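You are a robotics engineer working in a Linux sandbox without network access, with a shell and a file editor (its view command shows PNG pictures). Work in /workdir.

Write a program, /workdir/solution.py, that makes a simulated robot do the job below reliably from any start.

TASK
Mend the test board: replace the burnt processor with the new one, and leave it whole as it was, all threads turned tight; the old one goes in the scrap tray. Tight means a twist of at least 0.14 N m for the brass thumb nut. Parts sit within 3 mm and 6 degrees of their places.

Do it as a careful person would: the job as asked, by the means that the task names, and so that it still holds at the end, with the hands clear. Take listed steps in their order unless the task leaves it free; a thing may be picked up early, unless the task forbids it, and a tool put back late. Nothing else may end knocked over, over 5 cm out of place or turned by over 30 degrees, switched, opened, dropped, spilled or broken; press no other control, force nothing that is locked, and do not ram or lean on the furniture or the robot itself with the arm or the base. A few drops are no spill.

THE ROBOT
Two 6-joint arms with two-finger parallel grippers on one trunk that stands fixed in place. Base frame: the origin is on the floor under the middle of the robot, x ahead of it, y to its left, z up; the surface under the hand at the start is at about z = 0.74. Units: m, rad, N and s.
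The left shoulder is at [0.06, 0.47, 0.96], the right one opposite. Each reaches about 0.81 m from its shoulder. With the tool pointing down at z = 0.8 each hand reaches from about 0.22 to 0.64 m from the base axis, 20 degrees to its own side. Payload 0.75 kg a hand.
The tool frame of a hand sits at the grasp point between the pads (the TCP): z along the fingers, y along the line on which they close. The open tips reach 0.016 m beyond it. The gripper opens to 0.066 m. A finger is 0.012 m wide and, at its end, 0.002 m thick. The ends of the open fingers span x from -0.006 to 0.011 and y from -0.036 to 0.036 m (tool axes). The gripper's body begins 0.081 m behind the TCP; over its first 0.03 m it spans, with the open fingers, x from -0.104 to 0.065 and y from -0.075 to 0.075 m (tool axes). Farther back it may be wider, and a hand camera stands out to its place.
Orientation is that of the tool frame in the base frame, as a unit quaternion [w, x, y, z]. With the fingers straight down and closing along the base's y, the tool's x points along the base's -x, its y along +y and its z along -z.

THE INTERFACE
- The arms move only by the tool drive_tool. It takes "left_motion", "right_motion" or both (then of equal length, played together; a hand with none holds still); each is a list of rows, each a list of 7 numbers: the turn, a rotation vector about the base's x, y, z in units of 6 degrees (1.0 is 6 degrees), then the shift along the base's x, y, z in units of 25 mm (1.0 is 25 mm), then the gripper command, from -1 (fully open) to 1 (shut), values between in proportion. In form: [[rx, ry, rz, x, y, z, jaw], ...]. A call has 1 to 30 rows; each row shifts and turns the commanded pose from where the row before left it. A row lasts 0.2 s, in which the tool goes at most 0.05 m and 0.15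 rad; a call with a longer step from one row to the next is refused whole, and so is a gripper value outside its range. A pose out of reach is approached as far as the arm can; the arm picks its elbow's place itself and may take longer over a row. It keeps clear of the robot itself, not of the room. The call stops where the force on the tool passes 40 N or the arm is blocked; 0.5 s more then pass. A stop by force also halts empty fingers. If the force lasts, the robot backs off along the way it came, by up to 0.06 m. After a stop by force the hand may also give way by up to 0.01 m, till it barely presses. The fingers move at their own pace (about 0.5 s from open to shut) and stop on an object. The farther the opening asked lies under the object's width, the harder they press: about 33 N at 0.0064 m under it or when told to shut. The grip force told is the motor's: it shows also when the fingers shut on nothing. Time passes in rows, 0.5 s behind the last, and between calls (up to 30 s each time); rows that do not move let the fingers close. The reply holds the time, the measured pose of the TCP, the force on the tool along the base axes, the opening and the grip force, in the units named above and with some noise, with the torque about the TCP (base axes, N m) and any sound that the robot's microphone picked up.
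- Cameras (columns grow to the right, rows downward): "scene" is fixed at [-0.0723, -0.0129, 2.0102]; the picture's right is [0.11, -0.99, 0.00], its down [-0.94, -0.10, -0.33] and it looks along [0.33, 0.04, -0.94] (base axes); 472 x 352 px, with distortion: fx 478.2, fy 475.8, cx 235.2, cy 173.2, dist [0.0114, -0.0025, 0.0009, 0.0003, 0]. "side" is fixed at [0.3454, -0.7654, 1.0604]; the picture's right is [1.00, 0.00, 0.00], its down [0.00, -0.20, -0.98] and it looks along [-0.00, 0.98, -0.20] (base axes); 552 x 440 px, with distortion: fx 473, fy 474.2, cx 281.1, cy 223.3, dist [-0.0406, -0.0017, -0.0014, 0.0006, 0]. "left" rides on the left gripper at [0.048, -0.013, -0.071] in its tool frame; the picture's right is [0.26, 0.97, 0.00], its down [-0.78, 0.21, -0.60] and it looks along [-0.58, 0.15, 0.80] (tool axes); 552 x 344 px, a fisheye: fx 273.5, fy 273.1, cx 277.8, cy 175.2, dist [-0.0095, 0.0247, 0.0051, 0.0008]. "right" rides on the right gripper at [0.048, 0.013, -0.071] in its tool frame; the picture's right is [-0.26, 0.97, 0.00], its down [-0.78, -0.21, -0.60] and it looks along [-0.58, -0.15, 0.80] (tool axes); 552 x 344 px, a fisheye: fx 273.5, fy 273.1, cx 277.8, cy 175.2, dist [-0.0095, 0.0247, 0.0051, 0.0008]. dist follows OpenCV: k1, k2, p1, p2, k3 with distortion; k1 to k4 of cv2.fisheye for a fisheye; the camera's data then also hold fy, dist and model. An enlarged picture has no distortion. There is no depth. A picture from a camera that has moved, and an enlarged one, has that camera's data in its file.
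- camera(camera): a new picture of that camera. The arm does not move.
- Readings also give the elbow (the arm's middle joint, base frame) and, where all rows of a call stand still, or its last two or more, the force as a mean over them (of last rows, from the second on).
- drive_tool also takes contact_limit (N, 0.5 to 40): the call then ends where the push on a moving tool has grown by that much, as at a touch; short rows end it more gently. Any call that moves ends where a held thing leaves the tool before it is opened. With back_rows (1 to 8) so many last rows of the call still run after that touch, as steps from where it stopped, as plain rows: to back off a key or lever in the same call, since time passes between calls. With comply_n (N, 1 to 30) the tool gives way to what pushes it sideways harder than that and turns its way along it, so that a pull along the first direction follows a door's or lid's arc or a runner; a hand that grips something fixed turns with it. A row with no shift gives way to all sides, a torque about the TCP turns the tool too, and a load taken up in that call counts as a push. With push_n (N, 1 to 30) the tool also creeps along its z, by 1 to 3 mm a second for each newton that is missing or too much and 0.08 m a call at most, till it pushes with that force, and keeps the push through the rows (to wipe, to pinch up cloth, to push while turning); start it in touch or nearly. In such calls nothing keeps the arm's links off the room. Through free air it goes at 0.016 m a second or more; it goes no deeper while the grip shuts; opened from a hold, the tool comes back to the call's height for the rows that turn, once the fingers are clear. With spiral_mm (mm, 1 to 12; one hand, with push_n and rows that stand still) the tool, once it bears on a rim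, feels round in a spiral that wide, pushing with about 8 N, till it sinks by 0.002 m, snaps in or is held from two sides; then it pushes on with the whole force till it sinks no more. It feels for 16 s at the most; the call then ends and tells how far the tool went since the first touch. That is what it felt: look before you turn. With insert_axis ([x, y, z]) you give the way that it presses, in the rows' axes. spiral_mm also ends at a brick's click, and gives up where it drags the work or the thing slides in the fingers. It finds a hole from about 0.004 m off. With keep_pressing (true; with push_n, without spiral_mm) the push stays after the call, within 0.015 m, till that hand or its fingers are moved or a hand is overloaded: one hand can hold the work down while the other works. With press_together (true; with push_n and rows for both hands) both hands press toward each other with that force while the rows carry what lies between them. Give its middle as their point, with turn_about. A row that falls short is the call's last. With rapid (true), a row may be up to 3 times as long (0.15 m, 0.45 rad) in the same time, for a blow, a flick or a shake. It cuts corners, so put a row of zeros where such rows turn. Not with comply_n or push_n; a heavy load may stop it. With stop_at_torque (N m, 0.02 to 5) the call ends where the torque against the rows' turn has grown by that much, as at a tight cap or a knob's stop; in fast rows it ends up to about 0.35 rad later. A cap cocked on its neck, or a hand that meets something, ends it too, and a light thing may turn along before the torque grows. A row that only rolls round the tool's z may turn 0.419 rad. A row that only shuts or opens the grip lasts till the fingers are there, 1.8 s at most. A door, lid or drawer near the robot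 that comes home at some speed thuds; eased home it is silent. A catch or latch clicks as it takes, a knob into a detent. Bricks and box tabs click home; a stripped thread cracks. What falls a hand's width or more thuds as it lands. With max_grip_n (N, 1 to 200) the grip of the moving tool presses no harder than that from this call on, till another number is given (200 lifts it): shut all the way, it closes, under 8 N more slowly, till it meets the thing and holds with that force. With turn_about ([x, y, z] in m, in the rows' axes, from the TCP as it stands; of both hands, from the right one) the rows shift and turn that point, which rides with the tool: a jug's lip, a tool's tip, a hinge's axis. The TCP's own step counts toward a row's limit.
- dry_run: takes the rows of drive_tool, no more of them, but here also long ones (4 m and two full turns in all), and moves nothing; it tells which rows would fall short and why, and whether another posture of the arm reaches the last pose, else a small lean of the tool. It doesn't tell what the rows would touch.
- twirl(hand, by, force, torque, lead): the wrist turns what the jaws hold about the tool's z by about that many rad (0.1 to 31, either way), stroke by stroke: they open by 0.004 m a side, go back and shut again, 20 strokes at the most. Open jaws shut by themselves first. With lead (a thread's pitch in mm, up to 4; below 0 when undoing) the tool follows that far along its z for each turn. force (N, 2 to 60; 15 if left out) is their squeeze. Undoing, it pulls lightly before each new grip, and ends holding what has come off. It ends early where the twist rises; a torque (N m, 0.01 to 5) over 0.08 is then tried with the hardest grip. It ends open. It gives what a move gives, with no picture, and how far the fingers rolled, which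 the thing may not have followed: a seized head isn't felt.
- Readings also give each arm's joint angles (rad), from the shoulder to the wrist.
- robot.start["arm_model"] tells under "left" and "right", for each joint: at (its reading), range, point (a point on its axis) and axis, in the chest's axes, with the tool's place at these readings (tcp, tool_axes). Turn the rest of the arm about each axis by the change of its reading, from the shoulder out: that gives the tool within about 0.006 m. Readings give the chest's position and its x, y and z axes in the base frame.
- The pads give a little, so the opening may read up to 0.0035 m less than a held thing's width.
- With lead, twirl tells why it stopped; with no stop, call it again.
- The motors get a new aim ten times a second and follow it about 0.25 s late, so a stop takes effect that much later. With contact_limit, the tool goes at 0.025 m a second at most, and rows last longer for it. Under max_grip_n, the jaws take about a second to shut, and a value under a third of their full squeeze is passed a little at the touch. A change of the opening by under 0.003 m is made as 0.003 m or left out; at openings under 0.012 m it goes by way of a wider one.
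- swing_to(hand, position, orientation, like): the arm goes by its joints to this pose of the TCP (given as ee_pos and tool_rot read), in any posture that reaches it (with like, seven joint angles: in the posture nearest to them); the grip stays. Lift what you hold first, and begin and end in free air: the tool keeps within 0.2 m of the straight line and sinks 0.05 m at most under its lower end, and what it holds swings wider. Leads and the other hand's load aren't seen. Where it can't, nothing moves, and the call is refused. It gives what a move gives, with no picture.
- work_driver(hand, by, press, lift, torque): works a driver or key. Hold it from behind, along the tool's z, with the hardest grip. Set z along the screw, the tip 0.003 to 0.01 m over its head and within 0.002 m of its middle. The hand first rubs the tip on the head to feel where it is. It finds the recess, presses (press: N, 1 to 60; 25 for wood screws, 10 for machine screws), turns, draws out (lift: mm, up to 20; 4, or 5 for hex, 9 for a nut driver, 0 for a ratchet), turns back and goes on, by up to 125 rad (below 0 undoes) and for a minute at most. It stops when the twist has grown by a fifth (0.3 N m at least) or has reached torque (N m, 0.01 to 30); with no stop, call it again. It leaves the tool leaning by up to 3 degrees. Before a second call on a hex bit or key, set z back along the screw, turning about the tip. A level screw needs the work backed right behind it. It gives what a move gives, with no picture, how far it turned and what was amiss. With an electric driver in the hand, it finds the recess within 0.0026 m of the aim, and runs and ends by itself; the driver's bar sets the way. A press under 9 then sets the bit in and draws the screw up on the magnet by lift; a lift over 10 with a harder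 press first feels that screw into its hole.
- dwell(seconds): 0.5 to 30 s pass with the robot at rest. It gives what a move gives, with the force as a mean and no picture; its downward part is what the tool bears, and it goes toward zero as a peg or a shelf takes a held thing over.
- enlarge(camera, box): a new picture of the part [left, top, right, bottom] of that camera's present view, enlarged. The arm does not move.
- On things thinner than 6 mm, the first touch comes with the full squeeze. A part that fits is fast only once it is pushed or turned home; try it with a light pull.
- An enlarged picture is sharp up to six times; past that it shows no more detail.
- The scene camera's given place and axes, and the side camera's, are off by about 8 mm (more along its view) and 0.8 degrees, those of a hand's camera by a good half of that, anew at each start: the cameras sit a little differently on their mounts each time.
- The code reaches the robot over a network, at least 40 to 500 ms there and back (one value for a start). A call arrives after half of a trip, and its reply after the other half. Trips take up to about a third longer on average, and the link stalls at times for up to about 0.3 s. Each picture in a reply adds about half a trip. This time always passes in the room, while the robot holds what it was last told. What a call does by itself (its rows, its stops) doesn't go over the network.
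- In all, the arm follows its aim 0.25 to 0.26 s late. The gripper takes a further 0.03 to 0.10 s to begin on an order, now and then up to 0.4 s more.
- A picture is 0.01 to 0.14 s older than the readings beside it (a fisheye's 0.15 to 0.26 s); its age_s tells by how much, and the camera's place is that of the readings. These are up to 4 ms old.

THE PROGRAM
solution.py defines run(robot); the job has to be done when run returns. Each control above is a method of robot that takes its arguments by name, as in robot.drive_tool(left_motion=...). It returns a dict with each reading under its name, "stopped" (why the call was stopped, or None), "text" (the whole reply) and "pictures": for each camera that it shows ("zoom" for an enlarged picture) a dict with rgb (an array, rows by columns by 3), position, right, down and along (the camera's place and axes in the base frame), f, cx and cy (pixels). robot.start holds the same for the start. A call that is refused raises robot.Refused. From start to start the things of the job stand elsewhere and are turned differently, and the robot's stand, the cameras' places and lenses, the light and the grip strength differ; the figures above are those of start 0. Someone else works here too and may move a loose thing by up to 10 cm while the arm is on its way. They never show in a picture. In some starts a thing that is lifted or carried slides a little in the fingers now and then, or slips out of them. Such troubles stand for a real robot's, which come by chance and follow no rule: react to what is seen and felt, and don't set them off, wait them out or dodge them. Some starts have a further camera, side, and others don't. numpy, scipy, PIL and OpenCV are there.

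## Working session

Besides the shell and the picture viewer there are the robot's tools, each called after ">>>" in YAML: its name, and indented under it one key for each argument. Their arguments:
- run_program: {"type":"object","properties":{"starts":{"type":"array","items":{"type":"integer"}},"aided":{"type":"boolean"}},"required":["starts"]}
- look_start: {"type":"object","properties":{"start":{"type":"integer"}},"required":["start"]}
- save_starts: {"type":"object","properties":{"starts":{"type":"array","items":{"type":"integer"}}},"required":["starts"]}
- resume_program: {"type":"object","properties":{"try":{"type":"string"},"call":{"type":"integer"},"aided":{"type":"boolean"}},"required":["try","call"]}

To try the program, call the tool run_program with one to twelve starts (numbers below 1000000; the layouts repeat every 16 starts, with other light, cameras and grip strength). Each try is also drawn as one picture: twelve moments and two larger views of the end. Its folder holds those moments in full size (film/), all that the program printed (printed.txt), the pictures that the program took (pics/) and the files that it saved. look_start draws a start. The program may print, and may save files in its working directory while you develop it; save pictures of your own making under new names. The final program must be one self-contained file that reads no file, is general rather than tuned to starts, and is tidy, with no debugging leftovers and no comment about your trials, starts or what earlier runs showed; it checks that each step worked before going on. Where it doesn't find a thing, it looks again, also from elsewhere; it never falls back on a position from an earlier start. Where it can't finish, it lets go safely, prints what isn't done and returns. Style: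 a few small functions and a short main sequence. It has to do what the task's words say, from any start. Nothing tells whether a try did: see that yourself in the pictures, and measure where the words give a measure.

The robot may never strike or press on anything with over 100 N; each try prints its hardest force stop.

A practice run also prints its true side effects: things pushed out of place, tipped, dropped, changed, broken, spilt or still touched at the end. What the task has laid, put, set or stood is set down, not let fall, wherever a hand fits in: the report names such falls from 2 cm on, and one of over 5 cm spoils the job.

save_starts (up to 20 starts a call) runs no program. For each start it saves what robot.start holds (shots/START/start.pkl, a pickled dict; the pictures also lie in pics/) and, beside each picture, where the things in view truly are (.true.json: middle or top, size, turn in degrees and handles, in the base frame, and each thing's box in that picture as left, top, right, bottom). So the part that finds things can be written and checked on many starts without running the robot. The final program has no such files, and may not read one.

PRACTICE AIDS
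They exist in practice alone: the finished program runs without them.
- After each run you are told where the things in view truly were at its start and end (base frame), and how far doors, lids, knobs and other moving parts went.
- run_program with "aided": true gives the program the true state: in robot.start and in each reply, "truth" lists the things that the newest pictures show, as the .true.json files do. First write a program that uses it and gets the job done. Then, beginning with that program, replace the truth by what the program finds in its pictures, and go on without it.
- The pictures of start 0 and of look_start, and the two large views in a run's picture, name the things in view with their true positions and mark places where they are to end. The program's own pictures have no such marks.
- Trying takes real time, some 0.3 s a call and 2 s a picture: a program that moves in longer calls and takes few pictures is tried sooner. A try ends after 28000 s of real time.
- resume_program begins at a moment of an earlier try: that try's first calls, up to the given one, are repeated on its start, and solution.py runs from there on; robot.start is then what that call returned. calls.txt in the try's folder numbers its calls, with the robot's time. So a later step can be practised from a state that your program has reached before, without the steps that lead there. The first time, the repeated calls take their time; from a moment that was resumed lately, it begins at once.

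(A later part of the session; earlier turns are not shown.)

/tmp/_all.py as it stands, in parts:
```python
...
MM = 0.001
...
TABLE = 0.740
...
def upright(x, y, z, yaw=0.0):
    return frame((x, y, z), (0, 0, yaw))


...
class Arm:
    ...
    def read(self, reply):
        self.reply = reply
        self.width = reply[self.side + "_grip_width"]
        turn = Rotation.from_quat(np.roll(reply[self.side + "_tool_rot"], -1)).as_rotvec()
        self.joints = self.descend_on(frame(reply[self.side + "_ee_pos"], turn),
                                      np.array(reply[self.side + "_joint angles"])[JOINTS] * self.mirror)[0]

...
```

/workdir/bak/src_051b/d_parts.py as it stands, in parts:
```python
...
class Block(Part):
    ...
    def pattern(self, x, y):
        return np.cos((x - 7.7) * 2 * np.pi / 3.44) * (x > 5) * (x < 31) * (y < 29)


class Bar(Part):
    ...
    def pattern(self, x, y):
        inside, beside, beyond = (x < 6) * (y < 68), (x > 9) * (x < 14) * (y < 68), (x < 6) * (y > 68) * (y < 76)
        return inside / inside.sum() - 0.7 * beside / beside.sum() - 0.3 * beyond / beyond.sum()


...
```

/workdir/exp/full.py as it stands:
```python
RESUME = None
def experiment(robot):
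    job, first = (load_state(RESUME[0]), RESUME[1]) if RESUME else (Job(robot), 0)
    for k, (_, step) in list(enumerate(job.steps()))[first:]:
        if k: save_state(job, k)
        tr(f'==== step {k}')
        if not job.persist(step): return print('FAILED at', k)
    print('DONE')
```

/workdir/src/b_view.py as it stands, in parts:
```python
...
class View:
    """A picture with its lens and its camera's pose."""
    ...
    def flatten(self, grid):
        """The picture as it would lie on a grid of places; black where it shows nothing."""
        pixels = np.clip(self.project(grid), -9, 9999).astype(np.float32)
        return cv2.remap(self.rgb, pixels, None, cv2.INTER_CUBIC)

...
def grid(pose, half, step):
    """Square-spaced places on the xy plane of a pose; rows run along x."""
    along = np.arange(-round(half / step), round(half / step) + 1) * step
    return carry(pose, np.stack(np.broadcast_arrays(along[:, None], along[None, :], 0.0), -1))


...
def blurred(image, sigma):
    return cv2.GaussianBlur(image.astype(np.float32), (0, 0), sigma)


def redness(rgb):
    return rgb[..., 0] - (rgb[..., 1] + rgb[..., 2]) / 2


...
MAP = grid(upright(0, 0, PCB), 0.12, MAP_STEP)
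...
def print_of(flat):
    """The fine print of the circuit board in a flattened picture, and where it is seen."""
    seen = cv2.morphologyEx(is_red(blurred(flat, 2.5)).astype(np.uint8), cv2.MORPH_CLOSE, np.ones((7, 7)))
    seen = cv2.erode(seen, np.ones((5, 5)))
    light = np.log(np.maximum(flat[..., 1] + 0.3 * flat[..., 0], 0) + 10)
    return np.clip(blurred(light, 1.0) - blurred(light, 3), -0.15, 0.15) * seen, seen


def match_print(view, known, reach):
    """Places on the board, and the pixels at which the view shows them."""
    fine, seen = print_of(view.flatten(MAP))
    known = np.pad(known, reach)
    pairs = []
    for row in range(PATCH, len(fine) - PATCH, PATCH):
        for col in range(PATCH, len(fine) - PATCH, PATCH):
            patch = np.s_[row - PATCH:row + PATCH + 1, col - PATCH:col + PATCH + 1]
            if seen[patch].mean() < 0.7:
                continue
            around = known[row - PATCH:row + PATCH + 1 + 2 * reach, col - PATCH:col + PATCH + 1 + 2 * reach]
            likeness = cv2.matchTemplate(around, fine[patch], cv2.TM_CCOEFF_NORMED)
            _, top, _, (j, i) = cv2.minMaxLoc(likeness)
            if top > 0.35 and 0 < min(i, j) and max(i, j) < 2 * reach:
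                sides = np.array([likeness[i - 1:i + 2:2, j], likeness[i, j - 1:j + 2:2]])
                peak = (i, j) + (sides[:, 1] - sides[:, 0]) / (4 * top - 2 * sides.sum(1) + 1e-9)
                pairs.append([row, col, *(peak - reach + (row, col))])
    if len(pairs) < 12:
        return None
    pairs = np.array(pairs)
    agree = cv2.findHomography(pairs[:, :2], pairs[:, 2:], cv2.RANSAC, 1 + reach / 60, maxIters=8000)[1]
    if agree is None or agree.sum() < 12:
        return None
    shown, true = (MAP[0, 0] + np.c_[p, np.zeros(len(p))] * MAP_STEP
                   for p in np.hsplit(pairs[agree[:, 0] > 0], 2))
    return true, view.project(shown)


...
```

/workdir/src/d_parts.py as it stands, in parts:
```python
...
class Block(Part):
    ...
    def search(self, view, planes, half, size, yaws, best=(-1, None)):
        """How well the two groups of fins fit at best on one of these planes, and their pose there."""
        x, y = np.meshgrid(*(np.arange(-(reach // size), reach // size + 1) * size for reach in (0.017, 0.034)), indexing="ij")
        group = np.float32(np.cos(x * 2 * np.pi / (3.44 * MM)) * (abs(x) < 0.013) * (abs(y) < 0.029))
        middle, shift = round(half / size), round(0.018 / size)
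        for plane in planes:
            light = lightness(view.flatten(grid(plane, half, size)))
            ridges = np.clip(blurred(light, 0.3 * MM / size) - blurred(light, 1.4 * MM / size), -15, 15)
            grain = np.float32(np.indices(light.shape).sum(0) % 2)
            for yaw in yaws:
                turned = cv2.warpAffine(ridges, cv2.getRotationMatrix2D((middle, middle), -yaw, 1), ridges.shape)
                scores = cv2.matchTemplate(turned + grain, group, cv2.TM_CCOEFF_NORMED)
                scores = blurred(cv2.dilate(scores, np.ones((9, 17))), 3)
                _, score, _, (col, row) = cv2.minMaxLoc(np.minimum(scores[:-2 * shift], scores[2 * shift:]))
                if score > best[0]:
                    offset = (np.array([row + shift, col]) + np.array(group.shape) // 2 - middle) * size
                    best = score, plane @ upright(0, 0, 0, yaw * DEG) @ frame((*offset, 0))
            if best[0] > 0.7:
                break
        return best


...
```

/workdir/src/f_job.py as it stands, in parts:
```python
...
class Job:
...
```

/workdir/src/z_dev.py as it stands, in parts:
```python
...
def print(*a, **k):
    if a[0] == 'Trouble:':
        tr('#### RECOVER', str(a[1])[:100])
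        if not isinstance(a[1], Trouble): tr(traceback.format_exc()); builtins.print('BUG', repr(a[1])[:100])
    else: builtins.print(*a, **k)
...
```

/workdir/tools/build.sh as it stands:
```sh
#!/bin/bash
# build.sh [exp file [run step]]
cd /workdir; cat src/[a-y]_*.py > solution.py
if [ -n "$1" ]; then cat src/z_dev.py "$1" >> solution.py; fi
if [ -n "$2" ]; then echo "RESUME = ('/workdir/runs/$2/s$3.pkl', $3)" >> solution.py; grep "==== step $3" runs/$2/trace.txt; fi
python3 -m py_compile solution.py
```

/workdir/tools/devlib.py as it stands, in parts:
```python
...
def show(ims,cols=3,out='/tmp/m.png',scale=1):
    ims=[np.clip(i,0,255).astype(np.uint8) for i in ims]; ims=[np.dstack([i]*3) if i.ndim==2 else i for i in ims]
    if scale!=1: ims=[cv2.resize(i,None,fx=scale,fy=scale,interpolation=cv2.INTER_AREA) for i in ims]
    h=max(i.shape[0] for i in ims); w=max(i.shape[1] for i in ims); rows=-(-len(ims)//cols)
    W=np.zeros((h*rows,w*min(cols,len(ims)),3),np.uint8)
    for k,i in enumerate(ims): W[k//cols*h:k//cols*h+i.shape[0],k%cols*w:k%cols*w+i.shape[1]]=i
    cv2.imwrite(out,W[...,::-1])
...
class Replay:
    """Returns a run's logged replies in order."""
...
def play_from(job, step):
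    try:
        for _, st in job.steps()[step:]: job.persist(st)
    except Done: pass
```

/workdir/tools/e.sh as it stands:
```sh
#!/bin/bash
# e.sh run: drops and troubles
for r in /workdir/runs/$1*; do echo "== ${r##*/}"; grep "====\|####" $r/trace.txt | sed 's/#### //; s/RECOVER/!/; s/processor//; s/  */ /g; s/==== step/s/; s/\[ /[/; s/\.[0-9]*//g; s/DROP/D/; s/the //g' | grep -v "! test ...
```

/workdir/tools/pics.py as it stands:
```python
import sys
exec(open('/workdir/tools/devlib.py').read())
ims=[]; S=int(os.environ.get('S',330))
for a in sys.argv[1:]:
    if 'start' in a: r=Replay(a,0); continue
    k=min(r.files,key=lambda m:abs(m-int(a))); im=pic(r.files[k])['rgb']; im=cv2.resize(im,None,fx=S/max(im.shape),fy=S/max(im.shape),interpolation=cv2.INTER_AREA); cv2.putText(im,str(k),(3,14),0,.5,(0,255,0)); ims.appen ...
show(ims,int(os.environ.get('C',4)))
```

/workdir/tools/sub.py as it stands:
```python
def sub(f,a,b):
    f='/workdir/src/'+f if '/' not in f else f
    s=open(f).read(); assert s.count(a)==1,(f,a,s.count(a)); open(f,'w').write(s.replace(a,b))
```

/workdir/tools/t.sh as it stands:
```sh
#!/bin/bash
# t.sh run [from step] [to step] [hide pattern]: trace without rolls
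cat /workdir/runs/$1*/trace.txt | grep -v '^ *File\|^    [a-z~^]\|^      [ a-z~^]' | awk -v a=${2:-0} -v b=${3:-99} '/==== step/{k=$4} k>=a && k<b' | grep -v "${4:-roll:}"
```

>>> run_program:
  starts: [135,215,231,314]
  aided: true

```text
start 135: the program ran to its end; ended at 1397 s after 1135 calls; force stops 0; side effects: none; picture: runs/065_start135/film.png
truly, at the start (base frame, m): new processor middle [0.284, 0.05, 0.755], turned -80.0 degrees; finned aluminium block middle [0.462, 0.162, 0.78], turned -90.0 degrees; black clamp bar middle [0.462, 0.162, 0.773], turned -90.0 degrees; brass thumb nut middle [0.462, 0.222, 0.788], turned -90.0 degrees; brass thumb nut middle [0.462, 0.102, 0.788], turned -90.0 degrees; rig scrap top [0.471, -0.03, 0.744], turned -80.0 degrees; pink chip rest middle [0.284, 0.05, 0.746], turned -80.0 degrees; scrap tray middle [0.471, -0.03, 0.751], turned -80.0 degrees; black blower middle [0.317, -0.215, 0.745], turned -98.0 degrees; disk caddy middle [0.437, -0.213, 0.745], turned -87.0 degrees; pink chip rest middle [0.312, 0.367, 0.746], turned -90.0 degrees; copper heat pipe middle [0.547, -0.308, 0.753], turned -90.0 degrees; blue main board middle [0.377, -0.36, 0.748], turned -88.0 degrees; pink cooler rest middle [0.547, -0.31, 0.748], turned -90.0 degrees; swab tube middle [0.365, 0.557, 0.781], turned -90.0 degrees
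truly, at the end (base frame, m): new processor middle [0.462, 0.162, 0.761], turned -90.0 degrees; finned aluminium block middle [0.462, 0.162, 0.78], turned -90.0 degrees; black clamp bar middle [0.463, 0.162, 0.773], turned -90.0 degrees; brass thumb nut middle [0.462, 0.222, 0.789], turned -1.0 degrees; brass thumb nut middle [0.462, 0.102, 0.788], turned -39.0 degrees; burnt processor middle [0.463, -0.022, 0.746], turned -80.0 degrees; rig scrap top [0.471, -0.03, 0.744], turned -80.0 degrees; blue main board middle [0.377, -0.36, 0.748], turned -88.0 degrees; pink chip rest middle [0.312, 0.367, 0.746], turned -90.0 degrees; pink chip rest middle [0.284, 0.05, 0.746], turned -80.0 degrees; black blower middle [0.317, -0.215, 0.745], turned -98.0 degrees; pink cooler rest middle [0.547, -0.31, 0.748], turned -90.0 degrees; disk caddy middle [0.437, -0.213, 0.745], turned -87.0 degrees; copper heat pipe middle [0.547, -0.308, 0.753], turned -90.0 degrees; right lid hinge middle [0.647, -0.415, 0.766], turned -85.0 degrees
DONE

start 215: the program ran to its end; ended at 1812 s after 1174 calls; force stops 0; side effects: none; picture: runs/065_start215/film.png
truly, at the start (base frame, m): new processor middle [0.284, 0.05, 0.755], turned -80.0 degrees; finned aluminium block middle [0.462, 0.162, 0.78], turned -90.0 degrees; black clamp bar middle [0.462, 0.162, 0.773], turned -90.0 degrees; brass thumb nut middle [0.462, 0.222, 0.788], turned -90.0 degrees; brass thumb nut middle [0.462, 0.102, 0.788], turned -90.0 degrees; rig scrap top [0.471, -0.03, 0.744], turned -80.0 degrees; pink chip rest middle [0.312, 0.367, 0.746], turned -90.0 degrees; scrap tray middle [0.471, -0.03, 0.751], turned -80.0 degrees; pink chip rest middle [0.284, 0.05, 0.746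], turned -80.0 degrees; black blower middle [0.317, -0.215, 0.745], turned -98.0 degrees; disk caddy middle [0.437, -0.213, 0.745], turned -87.0 degrees; swab tube middle [0.365, 0.557, 0.781], turned -90.0 degrees; copper heat pipe middle [0.547, -0.308, 0.753], turned -90.0 degrees; blue main board middle [0.377, -0.36, 0.748], turned -88.0 degrees; green swab lid middle [0.365, 0.613, 0.748], turned -90.0 degrees; pink cooler rest middle [0.547, -0.31, 0.748], turned -90.0 degrees
truly, at the end (base frame, m): new processor middle [0.462, 0.162, 0.761], turned -90.0 degrees; finned aluminium block middle [0.461, 0.162, 0.78], turned -90.0 degrees; black clamp bar middle [0.461, 0.162, 0.773], turned -90.0 degrees; brass thumb nut middle [0.462, 0.222, 0.788], turned -121.0 degrees; brass thumb nut middle [0.462, 0.102, 0.789], turned 68.0 degrees; burnt processor middle [0.464, -0.023, 0.746], turned -80.0 degrees; rig scrap top [0.471, -0.03, 0.744], turned -80.0 degrees; yellow dusting brush middle [0.365, 0.67, 0.785], turned -90.0 degrees; swab tube middle [0.365, 0.557, 0.781], turned -90.0 degrees; blue spray bottle middle [0.365, 0.785, 0.793], turned -90.0 degrees; green swab lid middle [0.365, 0.613, 0.748], turned -90.0 degrees; orange spray cap middle [0.365, 0.725, 0.752], turned -90.0 degrees; blue main board middle [0.377, -0.36, 0.748], turned -88.0 degrees; black blower middle [0.317, -0.215, 0.745], turned -98.0 degrees; pink chip rest middle [0.312, 0.367, 0.746], turned -90.0 degrees; pink cooler rest middle [0.547, -0.31, 0.748], turned -90.0 degrees
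DONE

start 231: the program ran to its end; ended at 1559 s after 1050 calls; force stops 0; side effects: none; picture: runs/065_start231/film.png
truly, at the start (base frame, m): new processor middle [0.284, 0.05, 0.755], turned -80.0 degrees; finned aluminium block middle [0.462, 0.162, 0.78], turned -90.0 degrees; black clamp bar middle [0.462, 0.162, 0.773], turned -90.0 degrees; brass thumb nut middle [0.462, 0.222, 0.788], turned -90.0 degrees; brass thumb nut middle [0.462, 0.102, 0.788], turned -90.0 degrees; rig scrap top [0.471, -0.03, 0.744], turned -80.0 degrees; scrap tray middle [0.471, -0.03, 0.751], turned -80.0 degrees; pink chip rest middle [0.284, 0.05, 0.746], turned -80.0 degrees; black blower middle [0.317, -0.215, 0.745], turned -98.0 degrees; disk caddy middle [0.437, -0.213, 0.745], turned -87.0 degrees; copper heat pipe middle [0.547, -0.308, 0.753], turned -90.0 degrees; pink chip rest middle [0.312, 0.367, 0.746], turned -90.0 degrees; blue main board middle [0.377, -0.36, 0.748], turned -88.0 degrees; pink cooler rest middle [0.547, -0.31, 0.748], turned -90.0 degrees; swab tube middle [0.365, 0.557, 0.781], turned -90.0 degrees
truly, at the end (base frame, m): new processor middle [0.462, 0.162, 0.761], turned -89.0 degrees; finned aluminium block middle [0.462, 0.162, 0.78], turned -90.0 degrees; black clamp bar middle [0.463, 0.161, 0.773], turned -90.0 degrees; brass thumb nut middle [0.462, 0.222, 0.789], turned 21.0 degrees; brass thumb nut middle [0.462, 0.102, 0.788], turned -74.0 degrees; burnt processor middle [0.465, -0.024, 0.746], turned -80.0 degrees; rig scrap top [0.471, -0.03, 0.744], turned -80.0 degrees; swab tube middle [0.365, 0.557, 0.781], turned -90.0 degrees; yellow dusting brush middle [0.365, 0.67, 0.785],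 turned -90.0 degrees; green swab lid middle [0.365, 0.613, 0.748], turned -90.0 degrees; pink chip rest middle [0.312, 0.367, 0.746], turned -90.0 degrees; blue main board middle [0.377, -0.36, 0.748], turned -88.0 degrees; orange spray cap middle [0.365, 0.725, 0.752], turned -90.0 degrees; blue spray bottle middle [0.365, 0.785, 0.793], turned -90.0 degrees; black blower middle [0.317, -0.215, 0.745], turned -98.0 degrees; pink cooler rest middle [0.547, -0.31, 0.748], turned -90.0 degrees
DONE

start 314: the program ran to its end; ended at 1635 s after 1207 calls; force stops 0; side effects: none; picture: runs/065_start314/film.png
truly, at the start (base frame, m): new processor middle [0.315, -0.034, 0.755], turned -96.0 degrees; finned aluminium block middle [0.462, 0.062, 0.78], turned -90.0 degrees; black clamp bar middle [0.462, 0.062, 0.773], turned -90.0 degrees; brass thumb nut middle [0.462, 0.122, 0.788], turned -90.0 degrees; brass thumb nut middle [0.462, 0.002, 0.788], turned -90.0 degrees; rig scrap top [0.487, -0.138, 0.744], turned -90.0 degrees; pink chip rest middle [0.315, -0.034, 0.746], turned -96.0 degrees; scrap tray middle [0.487, -0.138, 0.751], turned -90.0 degrees; black blower middle [0.317, -0.315, 0.745], turned -98.0 degrees; disk caddy middle [0.437, -0.313, 0.745], turned -87.0 degrees; pink chip rest middle [0.312, 0.267, 0.746], turned -90.0 degrees; copper heat pipe middle [0.547, -0.408, 0.753], turned -90.0 degrees; blue main board middle [0.377, -0.46, 0.748], turned -88.0 degrees
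truly, at the end (base frame, m): new processor middle [0.462, 0.062, 0.761], turned -90.0 degrees; finned aluminium block middle [0.462, 0.062, 0.78], turned -90.0 degrees; black clamp bar middle [0.463, 0.062, 0.774], turned -90.0 degrees; brass thumb nut middle [0.462, 0.122, 0.789], turned -6.0 degrees; brass thumb nut middle [0.462, 0.002, 0.788], turned -57.0 degrees; burnt processor middle [0.478, -0.146, 0.746], turned -90.0 degrees; rig scrap top [0.487, -0.138, 0.744], turned -90.0 degrees; swab tube middle [0.365, 0.457, 0.781], turned -90.0 degrees; yellow dusting brush middle [0.365, 0.57, 0.785], turned -90.0 degrees; green swab lid middle [0.365, 0.513, 0.748], turned -90.0 degrees; blue main board middle [0.377, -0.46, 0.748], turned -88.0 degrees; orange spray cap middle [0.365, 0.625, 0.752], turned -90.0 degrees; blue spray bottle middle [0.365, 0.685, 0.793], turned -90.0 degrees; black blower middle [0.317, -0.315, 0.745], turned -98.0 degrees; pink chip rest middle [0.312, 0.267, 0.746], turned -90.0 degrees; disk caddy middle [0.437, -0.313, 0.745], turned -87.0 degrees
DONE
```

```bash
cd /workdir && tools/e.sh 065; python3 - <<'E'
exec(open('/workdir/tools/devlib.py').read())
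rows=[]
for n in range(200,360):
    st=pickle.load(open(f'/workdir/shots/{n}/start.pkl','rb')); T=json.load(open(f'/workdir/shots/{n}/pics/000_scene.true.json'))['things']
    c=[t for t in T if 'aluminium' in t['name']][0]['centre']; row=[n,*st['chest position']]
    for cam in ('scene','left','right'):
        v=View(st['pictures'][cam]); pl=grid(upright(c[0],c[1],TABLE),0.16,2*MM); f=v.flatten(pl); m=(abs(pl[...,:2]-c[:2]).max(-1)>0.115)&f.any(-1)&(f.max(-1)>20)
        g=np.median(f[m],0) if m.sum()>300 else np.full(3,np.nan)
        grey=v.rgb.mean(-1); noise=np.median(abs(grey-cv2.medianBlur(grey,3))[grey>30]); sharp=np.percentile(abs(grey-blurred(grey,1)),99)/np.percentile(abs(blurred(grey,1)-blurred(grey,3)),99)
        row+=[g[1],g[0]/g[1],g[2]/g[1],noise,sharp]
    rows.append(row)
R=np.array(rows); names=['cx','cy','cz']+[f'{c}_{k}' for c in ('S','L','R') for k in ('G','r','b','noise','sharp')]
for i,nm in enumerate(names,1):
    ok=R[np.isfinite(R[:,i])]; o=ok[ok[:,i].argsort()]
    print(nm,len(ok),'med %.2f'%np.median(ok[:,i]),[(int(r[0]),round(float(r[i]),2)) for r in (*o[:2],*o[-2:])])
E
```

```text
== 065_start135

== 065_start215

s0 32 ! left camera does not see board
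== 065_start231

== 065_start314

s8 829 ! right nut does not catch its thread
cx 160 med 0.00 [(211, -0.0), (293, -0.0), (283, 0.0), (340, 0.0)]
cy 160 med 0.00 [(309, -0.0), (202, -0.0), (329, 0.0), (357, 0.0)]
cz 160 med 0.96 [(218, 0.96), (247, 0.96), (340, 0.96), (260, 0.96)]
S_G 160 med 113.57 [(334, 75.5), (288, 80.33), (312, 146.8), (335, 157.02)]
S_r 160 med 0.95 [(242, 0.86), (309, 0.88), (303, 1.08), (287, 1.1)]
S_b 160 med 1.02 [(287, 0.9), (303, 0.91), (249, 1.12), (336, 1.12)]
S_noise 160 med 0.67 [(215, 0.33), (324, 0.33), (352, 1.0), (359, 1.0)]
S_sharp 160 med 1.01 [(215, 0.69), (329, 0.69), (259, 1.3), (260, 1.3)]
L_G 160 med 113.66 [(235, 85.81), (285, 86.4), (204, 158.4), (268, 165.38)]
L_r 160 med 0.96 [(352, 0.87), (214, 0.88), (294, 1.05), (222, 1.06)]
L_b 160 med 1.02 [(337, 0.82), (323, 0.9), (352, 1.12), (336, 1.12)]
L_noise 160 med 0.67 [(298, 0.0), (204, 0.33), (357, 1.0), (234, 1.33)]
L_sharp 160 med 0.67 [(274, 0.41), (298, 0.41), (329, 1.14), (293, 1.14)]
R_G 160 med 117.14 [(209, 62.97), (220, 64.78), (250, 159.97), (298, 166.62)]
R_r 160 med 0.96 [(251, 0.87), (307, 0.9), (209, 1.04), (220, 1.14)]
R_b 160 med 1.00 [(262, 0.46), (229, 0.55), (352, 1.08), (251, 1.13)]
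R_noise 160 med 0.50 [(203, 0.33), (214, 0.33), (352, 1.0), (241, 1.33)]
R_sharp 160 med 0.67 [(297, 0.41), (256, 0.42), (351, 1.14), (252, 1.16)]
```

```bash
cd /workdir && grep -c "locate: FAILED" runs/06[45]*/trace.txt | tr '\n' ' '; tools/t.sh 065_start215 0 1 | cut -c1-150; tools/t.sh 065_start314 8 9 | awk '$1>=800 && $1<=850' | cut -c1-190; S=300 python3 tools/pics.py 065_start215 24 28 32 50
```

```text
runs/064_start135/trace.txt:0 runs/064_start215/trace.txt:18 runs/064_start231/trace.txt:0 runs/064_start273/trace.txt:0 runs/064_start314/trace.txt:15 runs/064_start332/trace.txt:4 runs/065_start135/trace.txt:2 runs/065_start215/trace.txt:5 runs/065_start231/trace.txt:2 runs/065_start314/trace.txt:4    0 ==== step 0
  11 find: new processor [-183.1 -121.4    0. ] y10.3 t0.0 T:(-178,-112,13 y10 t0)
  14 find: scrap tray [   9.3 -193.     0. ] y-80.5 t0.0 T:(9,-192,0 y10 t0)
  24 locate: FAILED
  28 locate: FAILED
  32 locate: FAILED
  32    xx calibrate: the left camera does not see the board
  32 #### RECOVER the left camera does not see the board
  41 find: new processor [-183.1 -121.4    0. ] y10.0 t0.0 T:(-178,-112,13 y10 t0)
  42 find: scrap tray [   9.2 -193.     0. ] y-80.5 t0.0 T:(9,-192,0 y10 t0)
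  61 calibrate: left [ 0.  -0.  -0.1 -0.7  1.5 -0.2] [ 13.2 -12.3   0.7   0.    0.2  -0. ]
  64 set_aside: finned block [-161.5   40.5    0. ] y-0.0 t0.0
 804 sink: -0.4,0.7,15.9 -0.6,1.5,13.1 -0.0,0.2,10.9 -0.2,0.4,8.8 -0.5,0.8,6.7 -0.4,0.5,4.0 -0.0,-1.8,2.7 0.5,-1.7,2.1 0.7,-1.9,0.9 F3.7
 804 lower: l [-205.7  -65.7   23.6] y-44.6 t179.4 F[-1.7  2.6  3.7] w34.2 g0.1 off [ 0.7 -1.9  0.9]
 805 close_on: l [-205.7  -65.7   23.5] y-44.6 t179.3 F[-2.5  5.4  5.2] w20.5 g33.0
 807 fit: right nut [-207.5  -64.9   26. ] y0.7 t0.3 d[ 0.2 -0.2 -0. ] m0.86 of 15 T:(0,60,38 y180 t0) (-206,-64,27 y170 t0)
 807 check_hold: [ 1.8  0.1 24.2] tilt [-0.2 -0.3]
 814 fit: right nut [ -1.5 -53.9  50.4] y-0.3 t6.9 d[-0.  -0.1  0. ] m0.94 of 1 T:(0,60,38 y180 t0) (-2,-53,49 y169 t6)
 814 check_hold: [ 1.7 -0.  24.2] tilt [ 0.1 -0.3]
 820 fit: right nut [ -1.3 -59.7  52.2] y167.4 t6.6 d[-0.  -0.1 -0.1] m0.98 of 1 T:(0,60,38 y180 t0) (-2,-59,50 y-23 t6)
 820 check_hold: [ 1.8  0.1 24.3] tilt [-0.4 -0.5]
 827 sink: -1.5,1.6,7.1 -1.9,-0.3,4.5 -0.2,-0.0,1.8 -0.1,0.4,-0.8 F1.2
 827 lower: l [ -2.9 -56.2  61.8] y122.3 t173.6 F[ 4.7 -6.2  1.2] w19.8 g33.3 off [-0.1  0.4 -6.8]
 829 comes_off: True l [ -1.5 -54.7  65.6] y149.5 t173.7 F[ 3.2 -3.2 -6.5] w18.6 g33.7
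 829 #### RECOVER the right nut does not catch its thread
 846 sink: 0.0,1.2,38.0 -0.3,1.7,35.6 -0.7,2.6,31.3 -0.2,0.3,30.5 0.1,-0.0,28.7 -0.2,0.0,26.5 -0.0,-0.2,24.6 0.0,-1.5,23.4 0.4,-0.8,21.2 0.2,-0.4,19.6 0.0,-0.2,17.2 -0.7,0.6,15.6 -0.5,0.2,15
```

View /tmp/m.png

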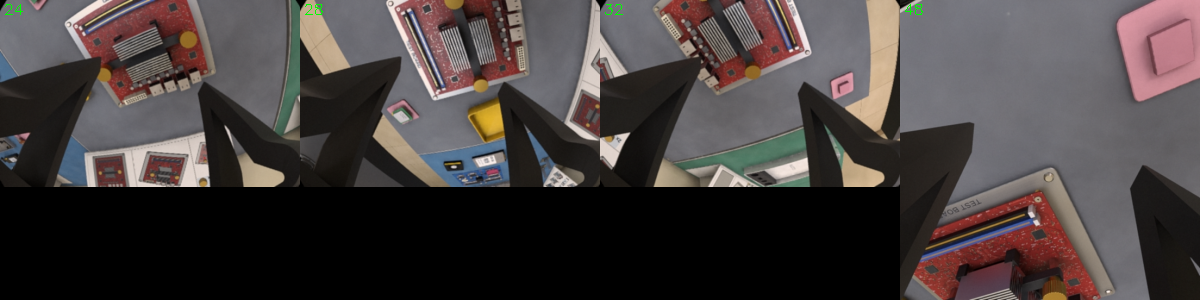

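```bash
cd /workdir && cat > /tmp/t1.py <<'E'
exec(open('/workdir/tools/devlib.py').read())
import sys
run=sys.argv[1]; n=int(run.split('start')[1])
st=pickle.load(open(f'/workdir/shots/{n}/start.pkl','rb'))
rob=Replay(run,0,int(sys.argv[2])); rob.start=st
job=Job(rob)
_m=match_print; _h=cv2.findHomography
def fh(a,b,*k,**kw):
    r=_h(a,b,*k,**kw); print(f'  n{rob.n} pairs',len(a),'inl',None if r[1] is None else r[1].sum()); return r
cv2.findHomography=fh
def match_print(view,known,reach):
    if reach==150:
        ims.append(128+print_of(view.flatten(MAP))[0]*800)
        for r in (30,60): print('r',r,end=''); _m(view,known,r)
    print('reach',reach,end=''); return _m(view,known,reach)
ims=[]
play_from(job,0)
show([128+job.bench.known*800]+ims[:2],3,scale=.6)
E
python3 /tmp/t1.py 065_start215 62
```

```text
r 30  n24 pairs 164 inl 116
r 60  n24 pairs 226 inl 107
reach 150  n24 pairs 249 inl 12
reach 8r 30  n28 pairs 140 inl 95
r 60  n28 pairs 164 inl 83
reach 150  n28 pairs 187 inl 10
r 30  n32 pairs 116 inl 85
r 60  n32 pairs 151 inl 74
reach 150  n32 pairs 171 inl 10
Trouble: the left camera does not see the board
r 30  n52 pairs 162 inl 116
r 60  n52 pairs 215 inl 105
reach 150  n52 pairs 249 inl 23
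reach 8  n52 pairs 123 inl 113
reach 3  n52 pairs 119 inl 113
reach 30  n56 pairs 132 inl 89
reach 8  n56 pairs 91 inl 89
reach 3  n56 pairs 91 inl 87
reach 30  n60 pairs 116 inl 75
reach 8  n60 pairs 85 inl 74
reach 3  n60 pairs 81 inl 63
```

View /tmp/m.png

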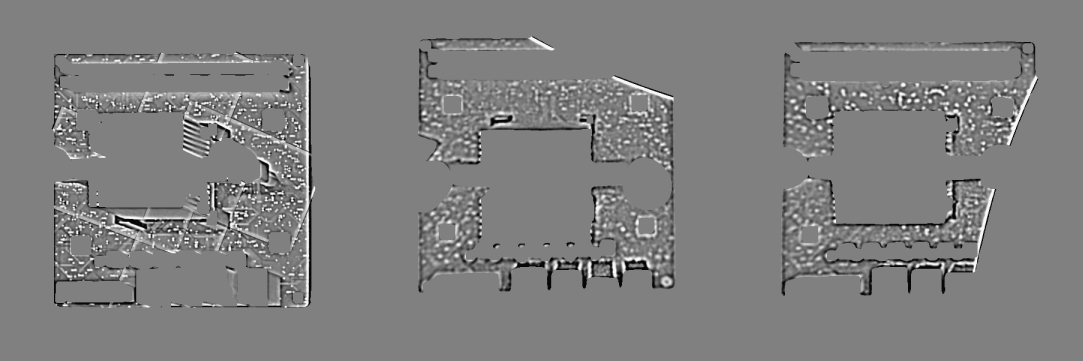

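```bash
cd /workdir && python3 - <<'E'
exec(open('/workdir/tools/sub.py').read())
sub('b_view.py','''    seen = cv2.erode(seen, np.ones((5, 5)))
''','''    seen = cv2.erode(seen, np.ones((5, 5))) & cv2.erode(np.uint8(flat.any(-1)), np.ones((13, 13)))
''')
sub('b_view.py','''    known = np.pad(known, reach)
''','''    known = grainy(np.pad(known, reach), 0.01)
''')
sub('b_view.py','''def redness(rgb):''','''def grainy(image, amount):
    """The image with a fine chequer on it, so that its blank parts match no pattern."""
    return np.float32(image + amount * (np.indices(image.shape).sum(0) % 2))


def redness(rgb):''')
sub('d_parts.py','''            grain = np.float32(np.indices(light.shape).sum(0) % 2)
''','')
sub('d_parts.py','''turned + grain, group''','''grainy(turned, 1), group''')
E
python3 /tmp/t1.py 065_start215 25
```

```text
r 30  n24 pairs 161 inl 126
r 60  n24 pairs 206 inl 127
reach 150  n24 pairs 239 inl 119
reach 8  n24 pairs 136 inl 127
reach 3  n24 pairs 134 inl 114
```

```bash
cd /workdir && tools/build.sh exp/full.py
```

```text
(no output)
```

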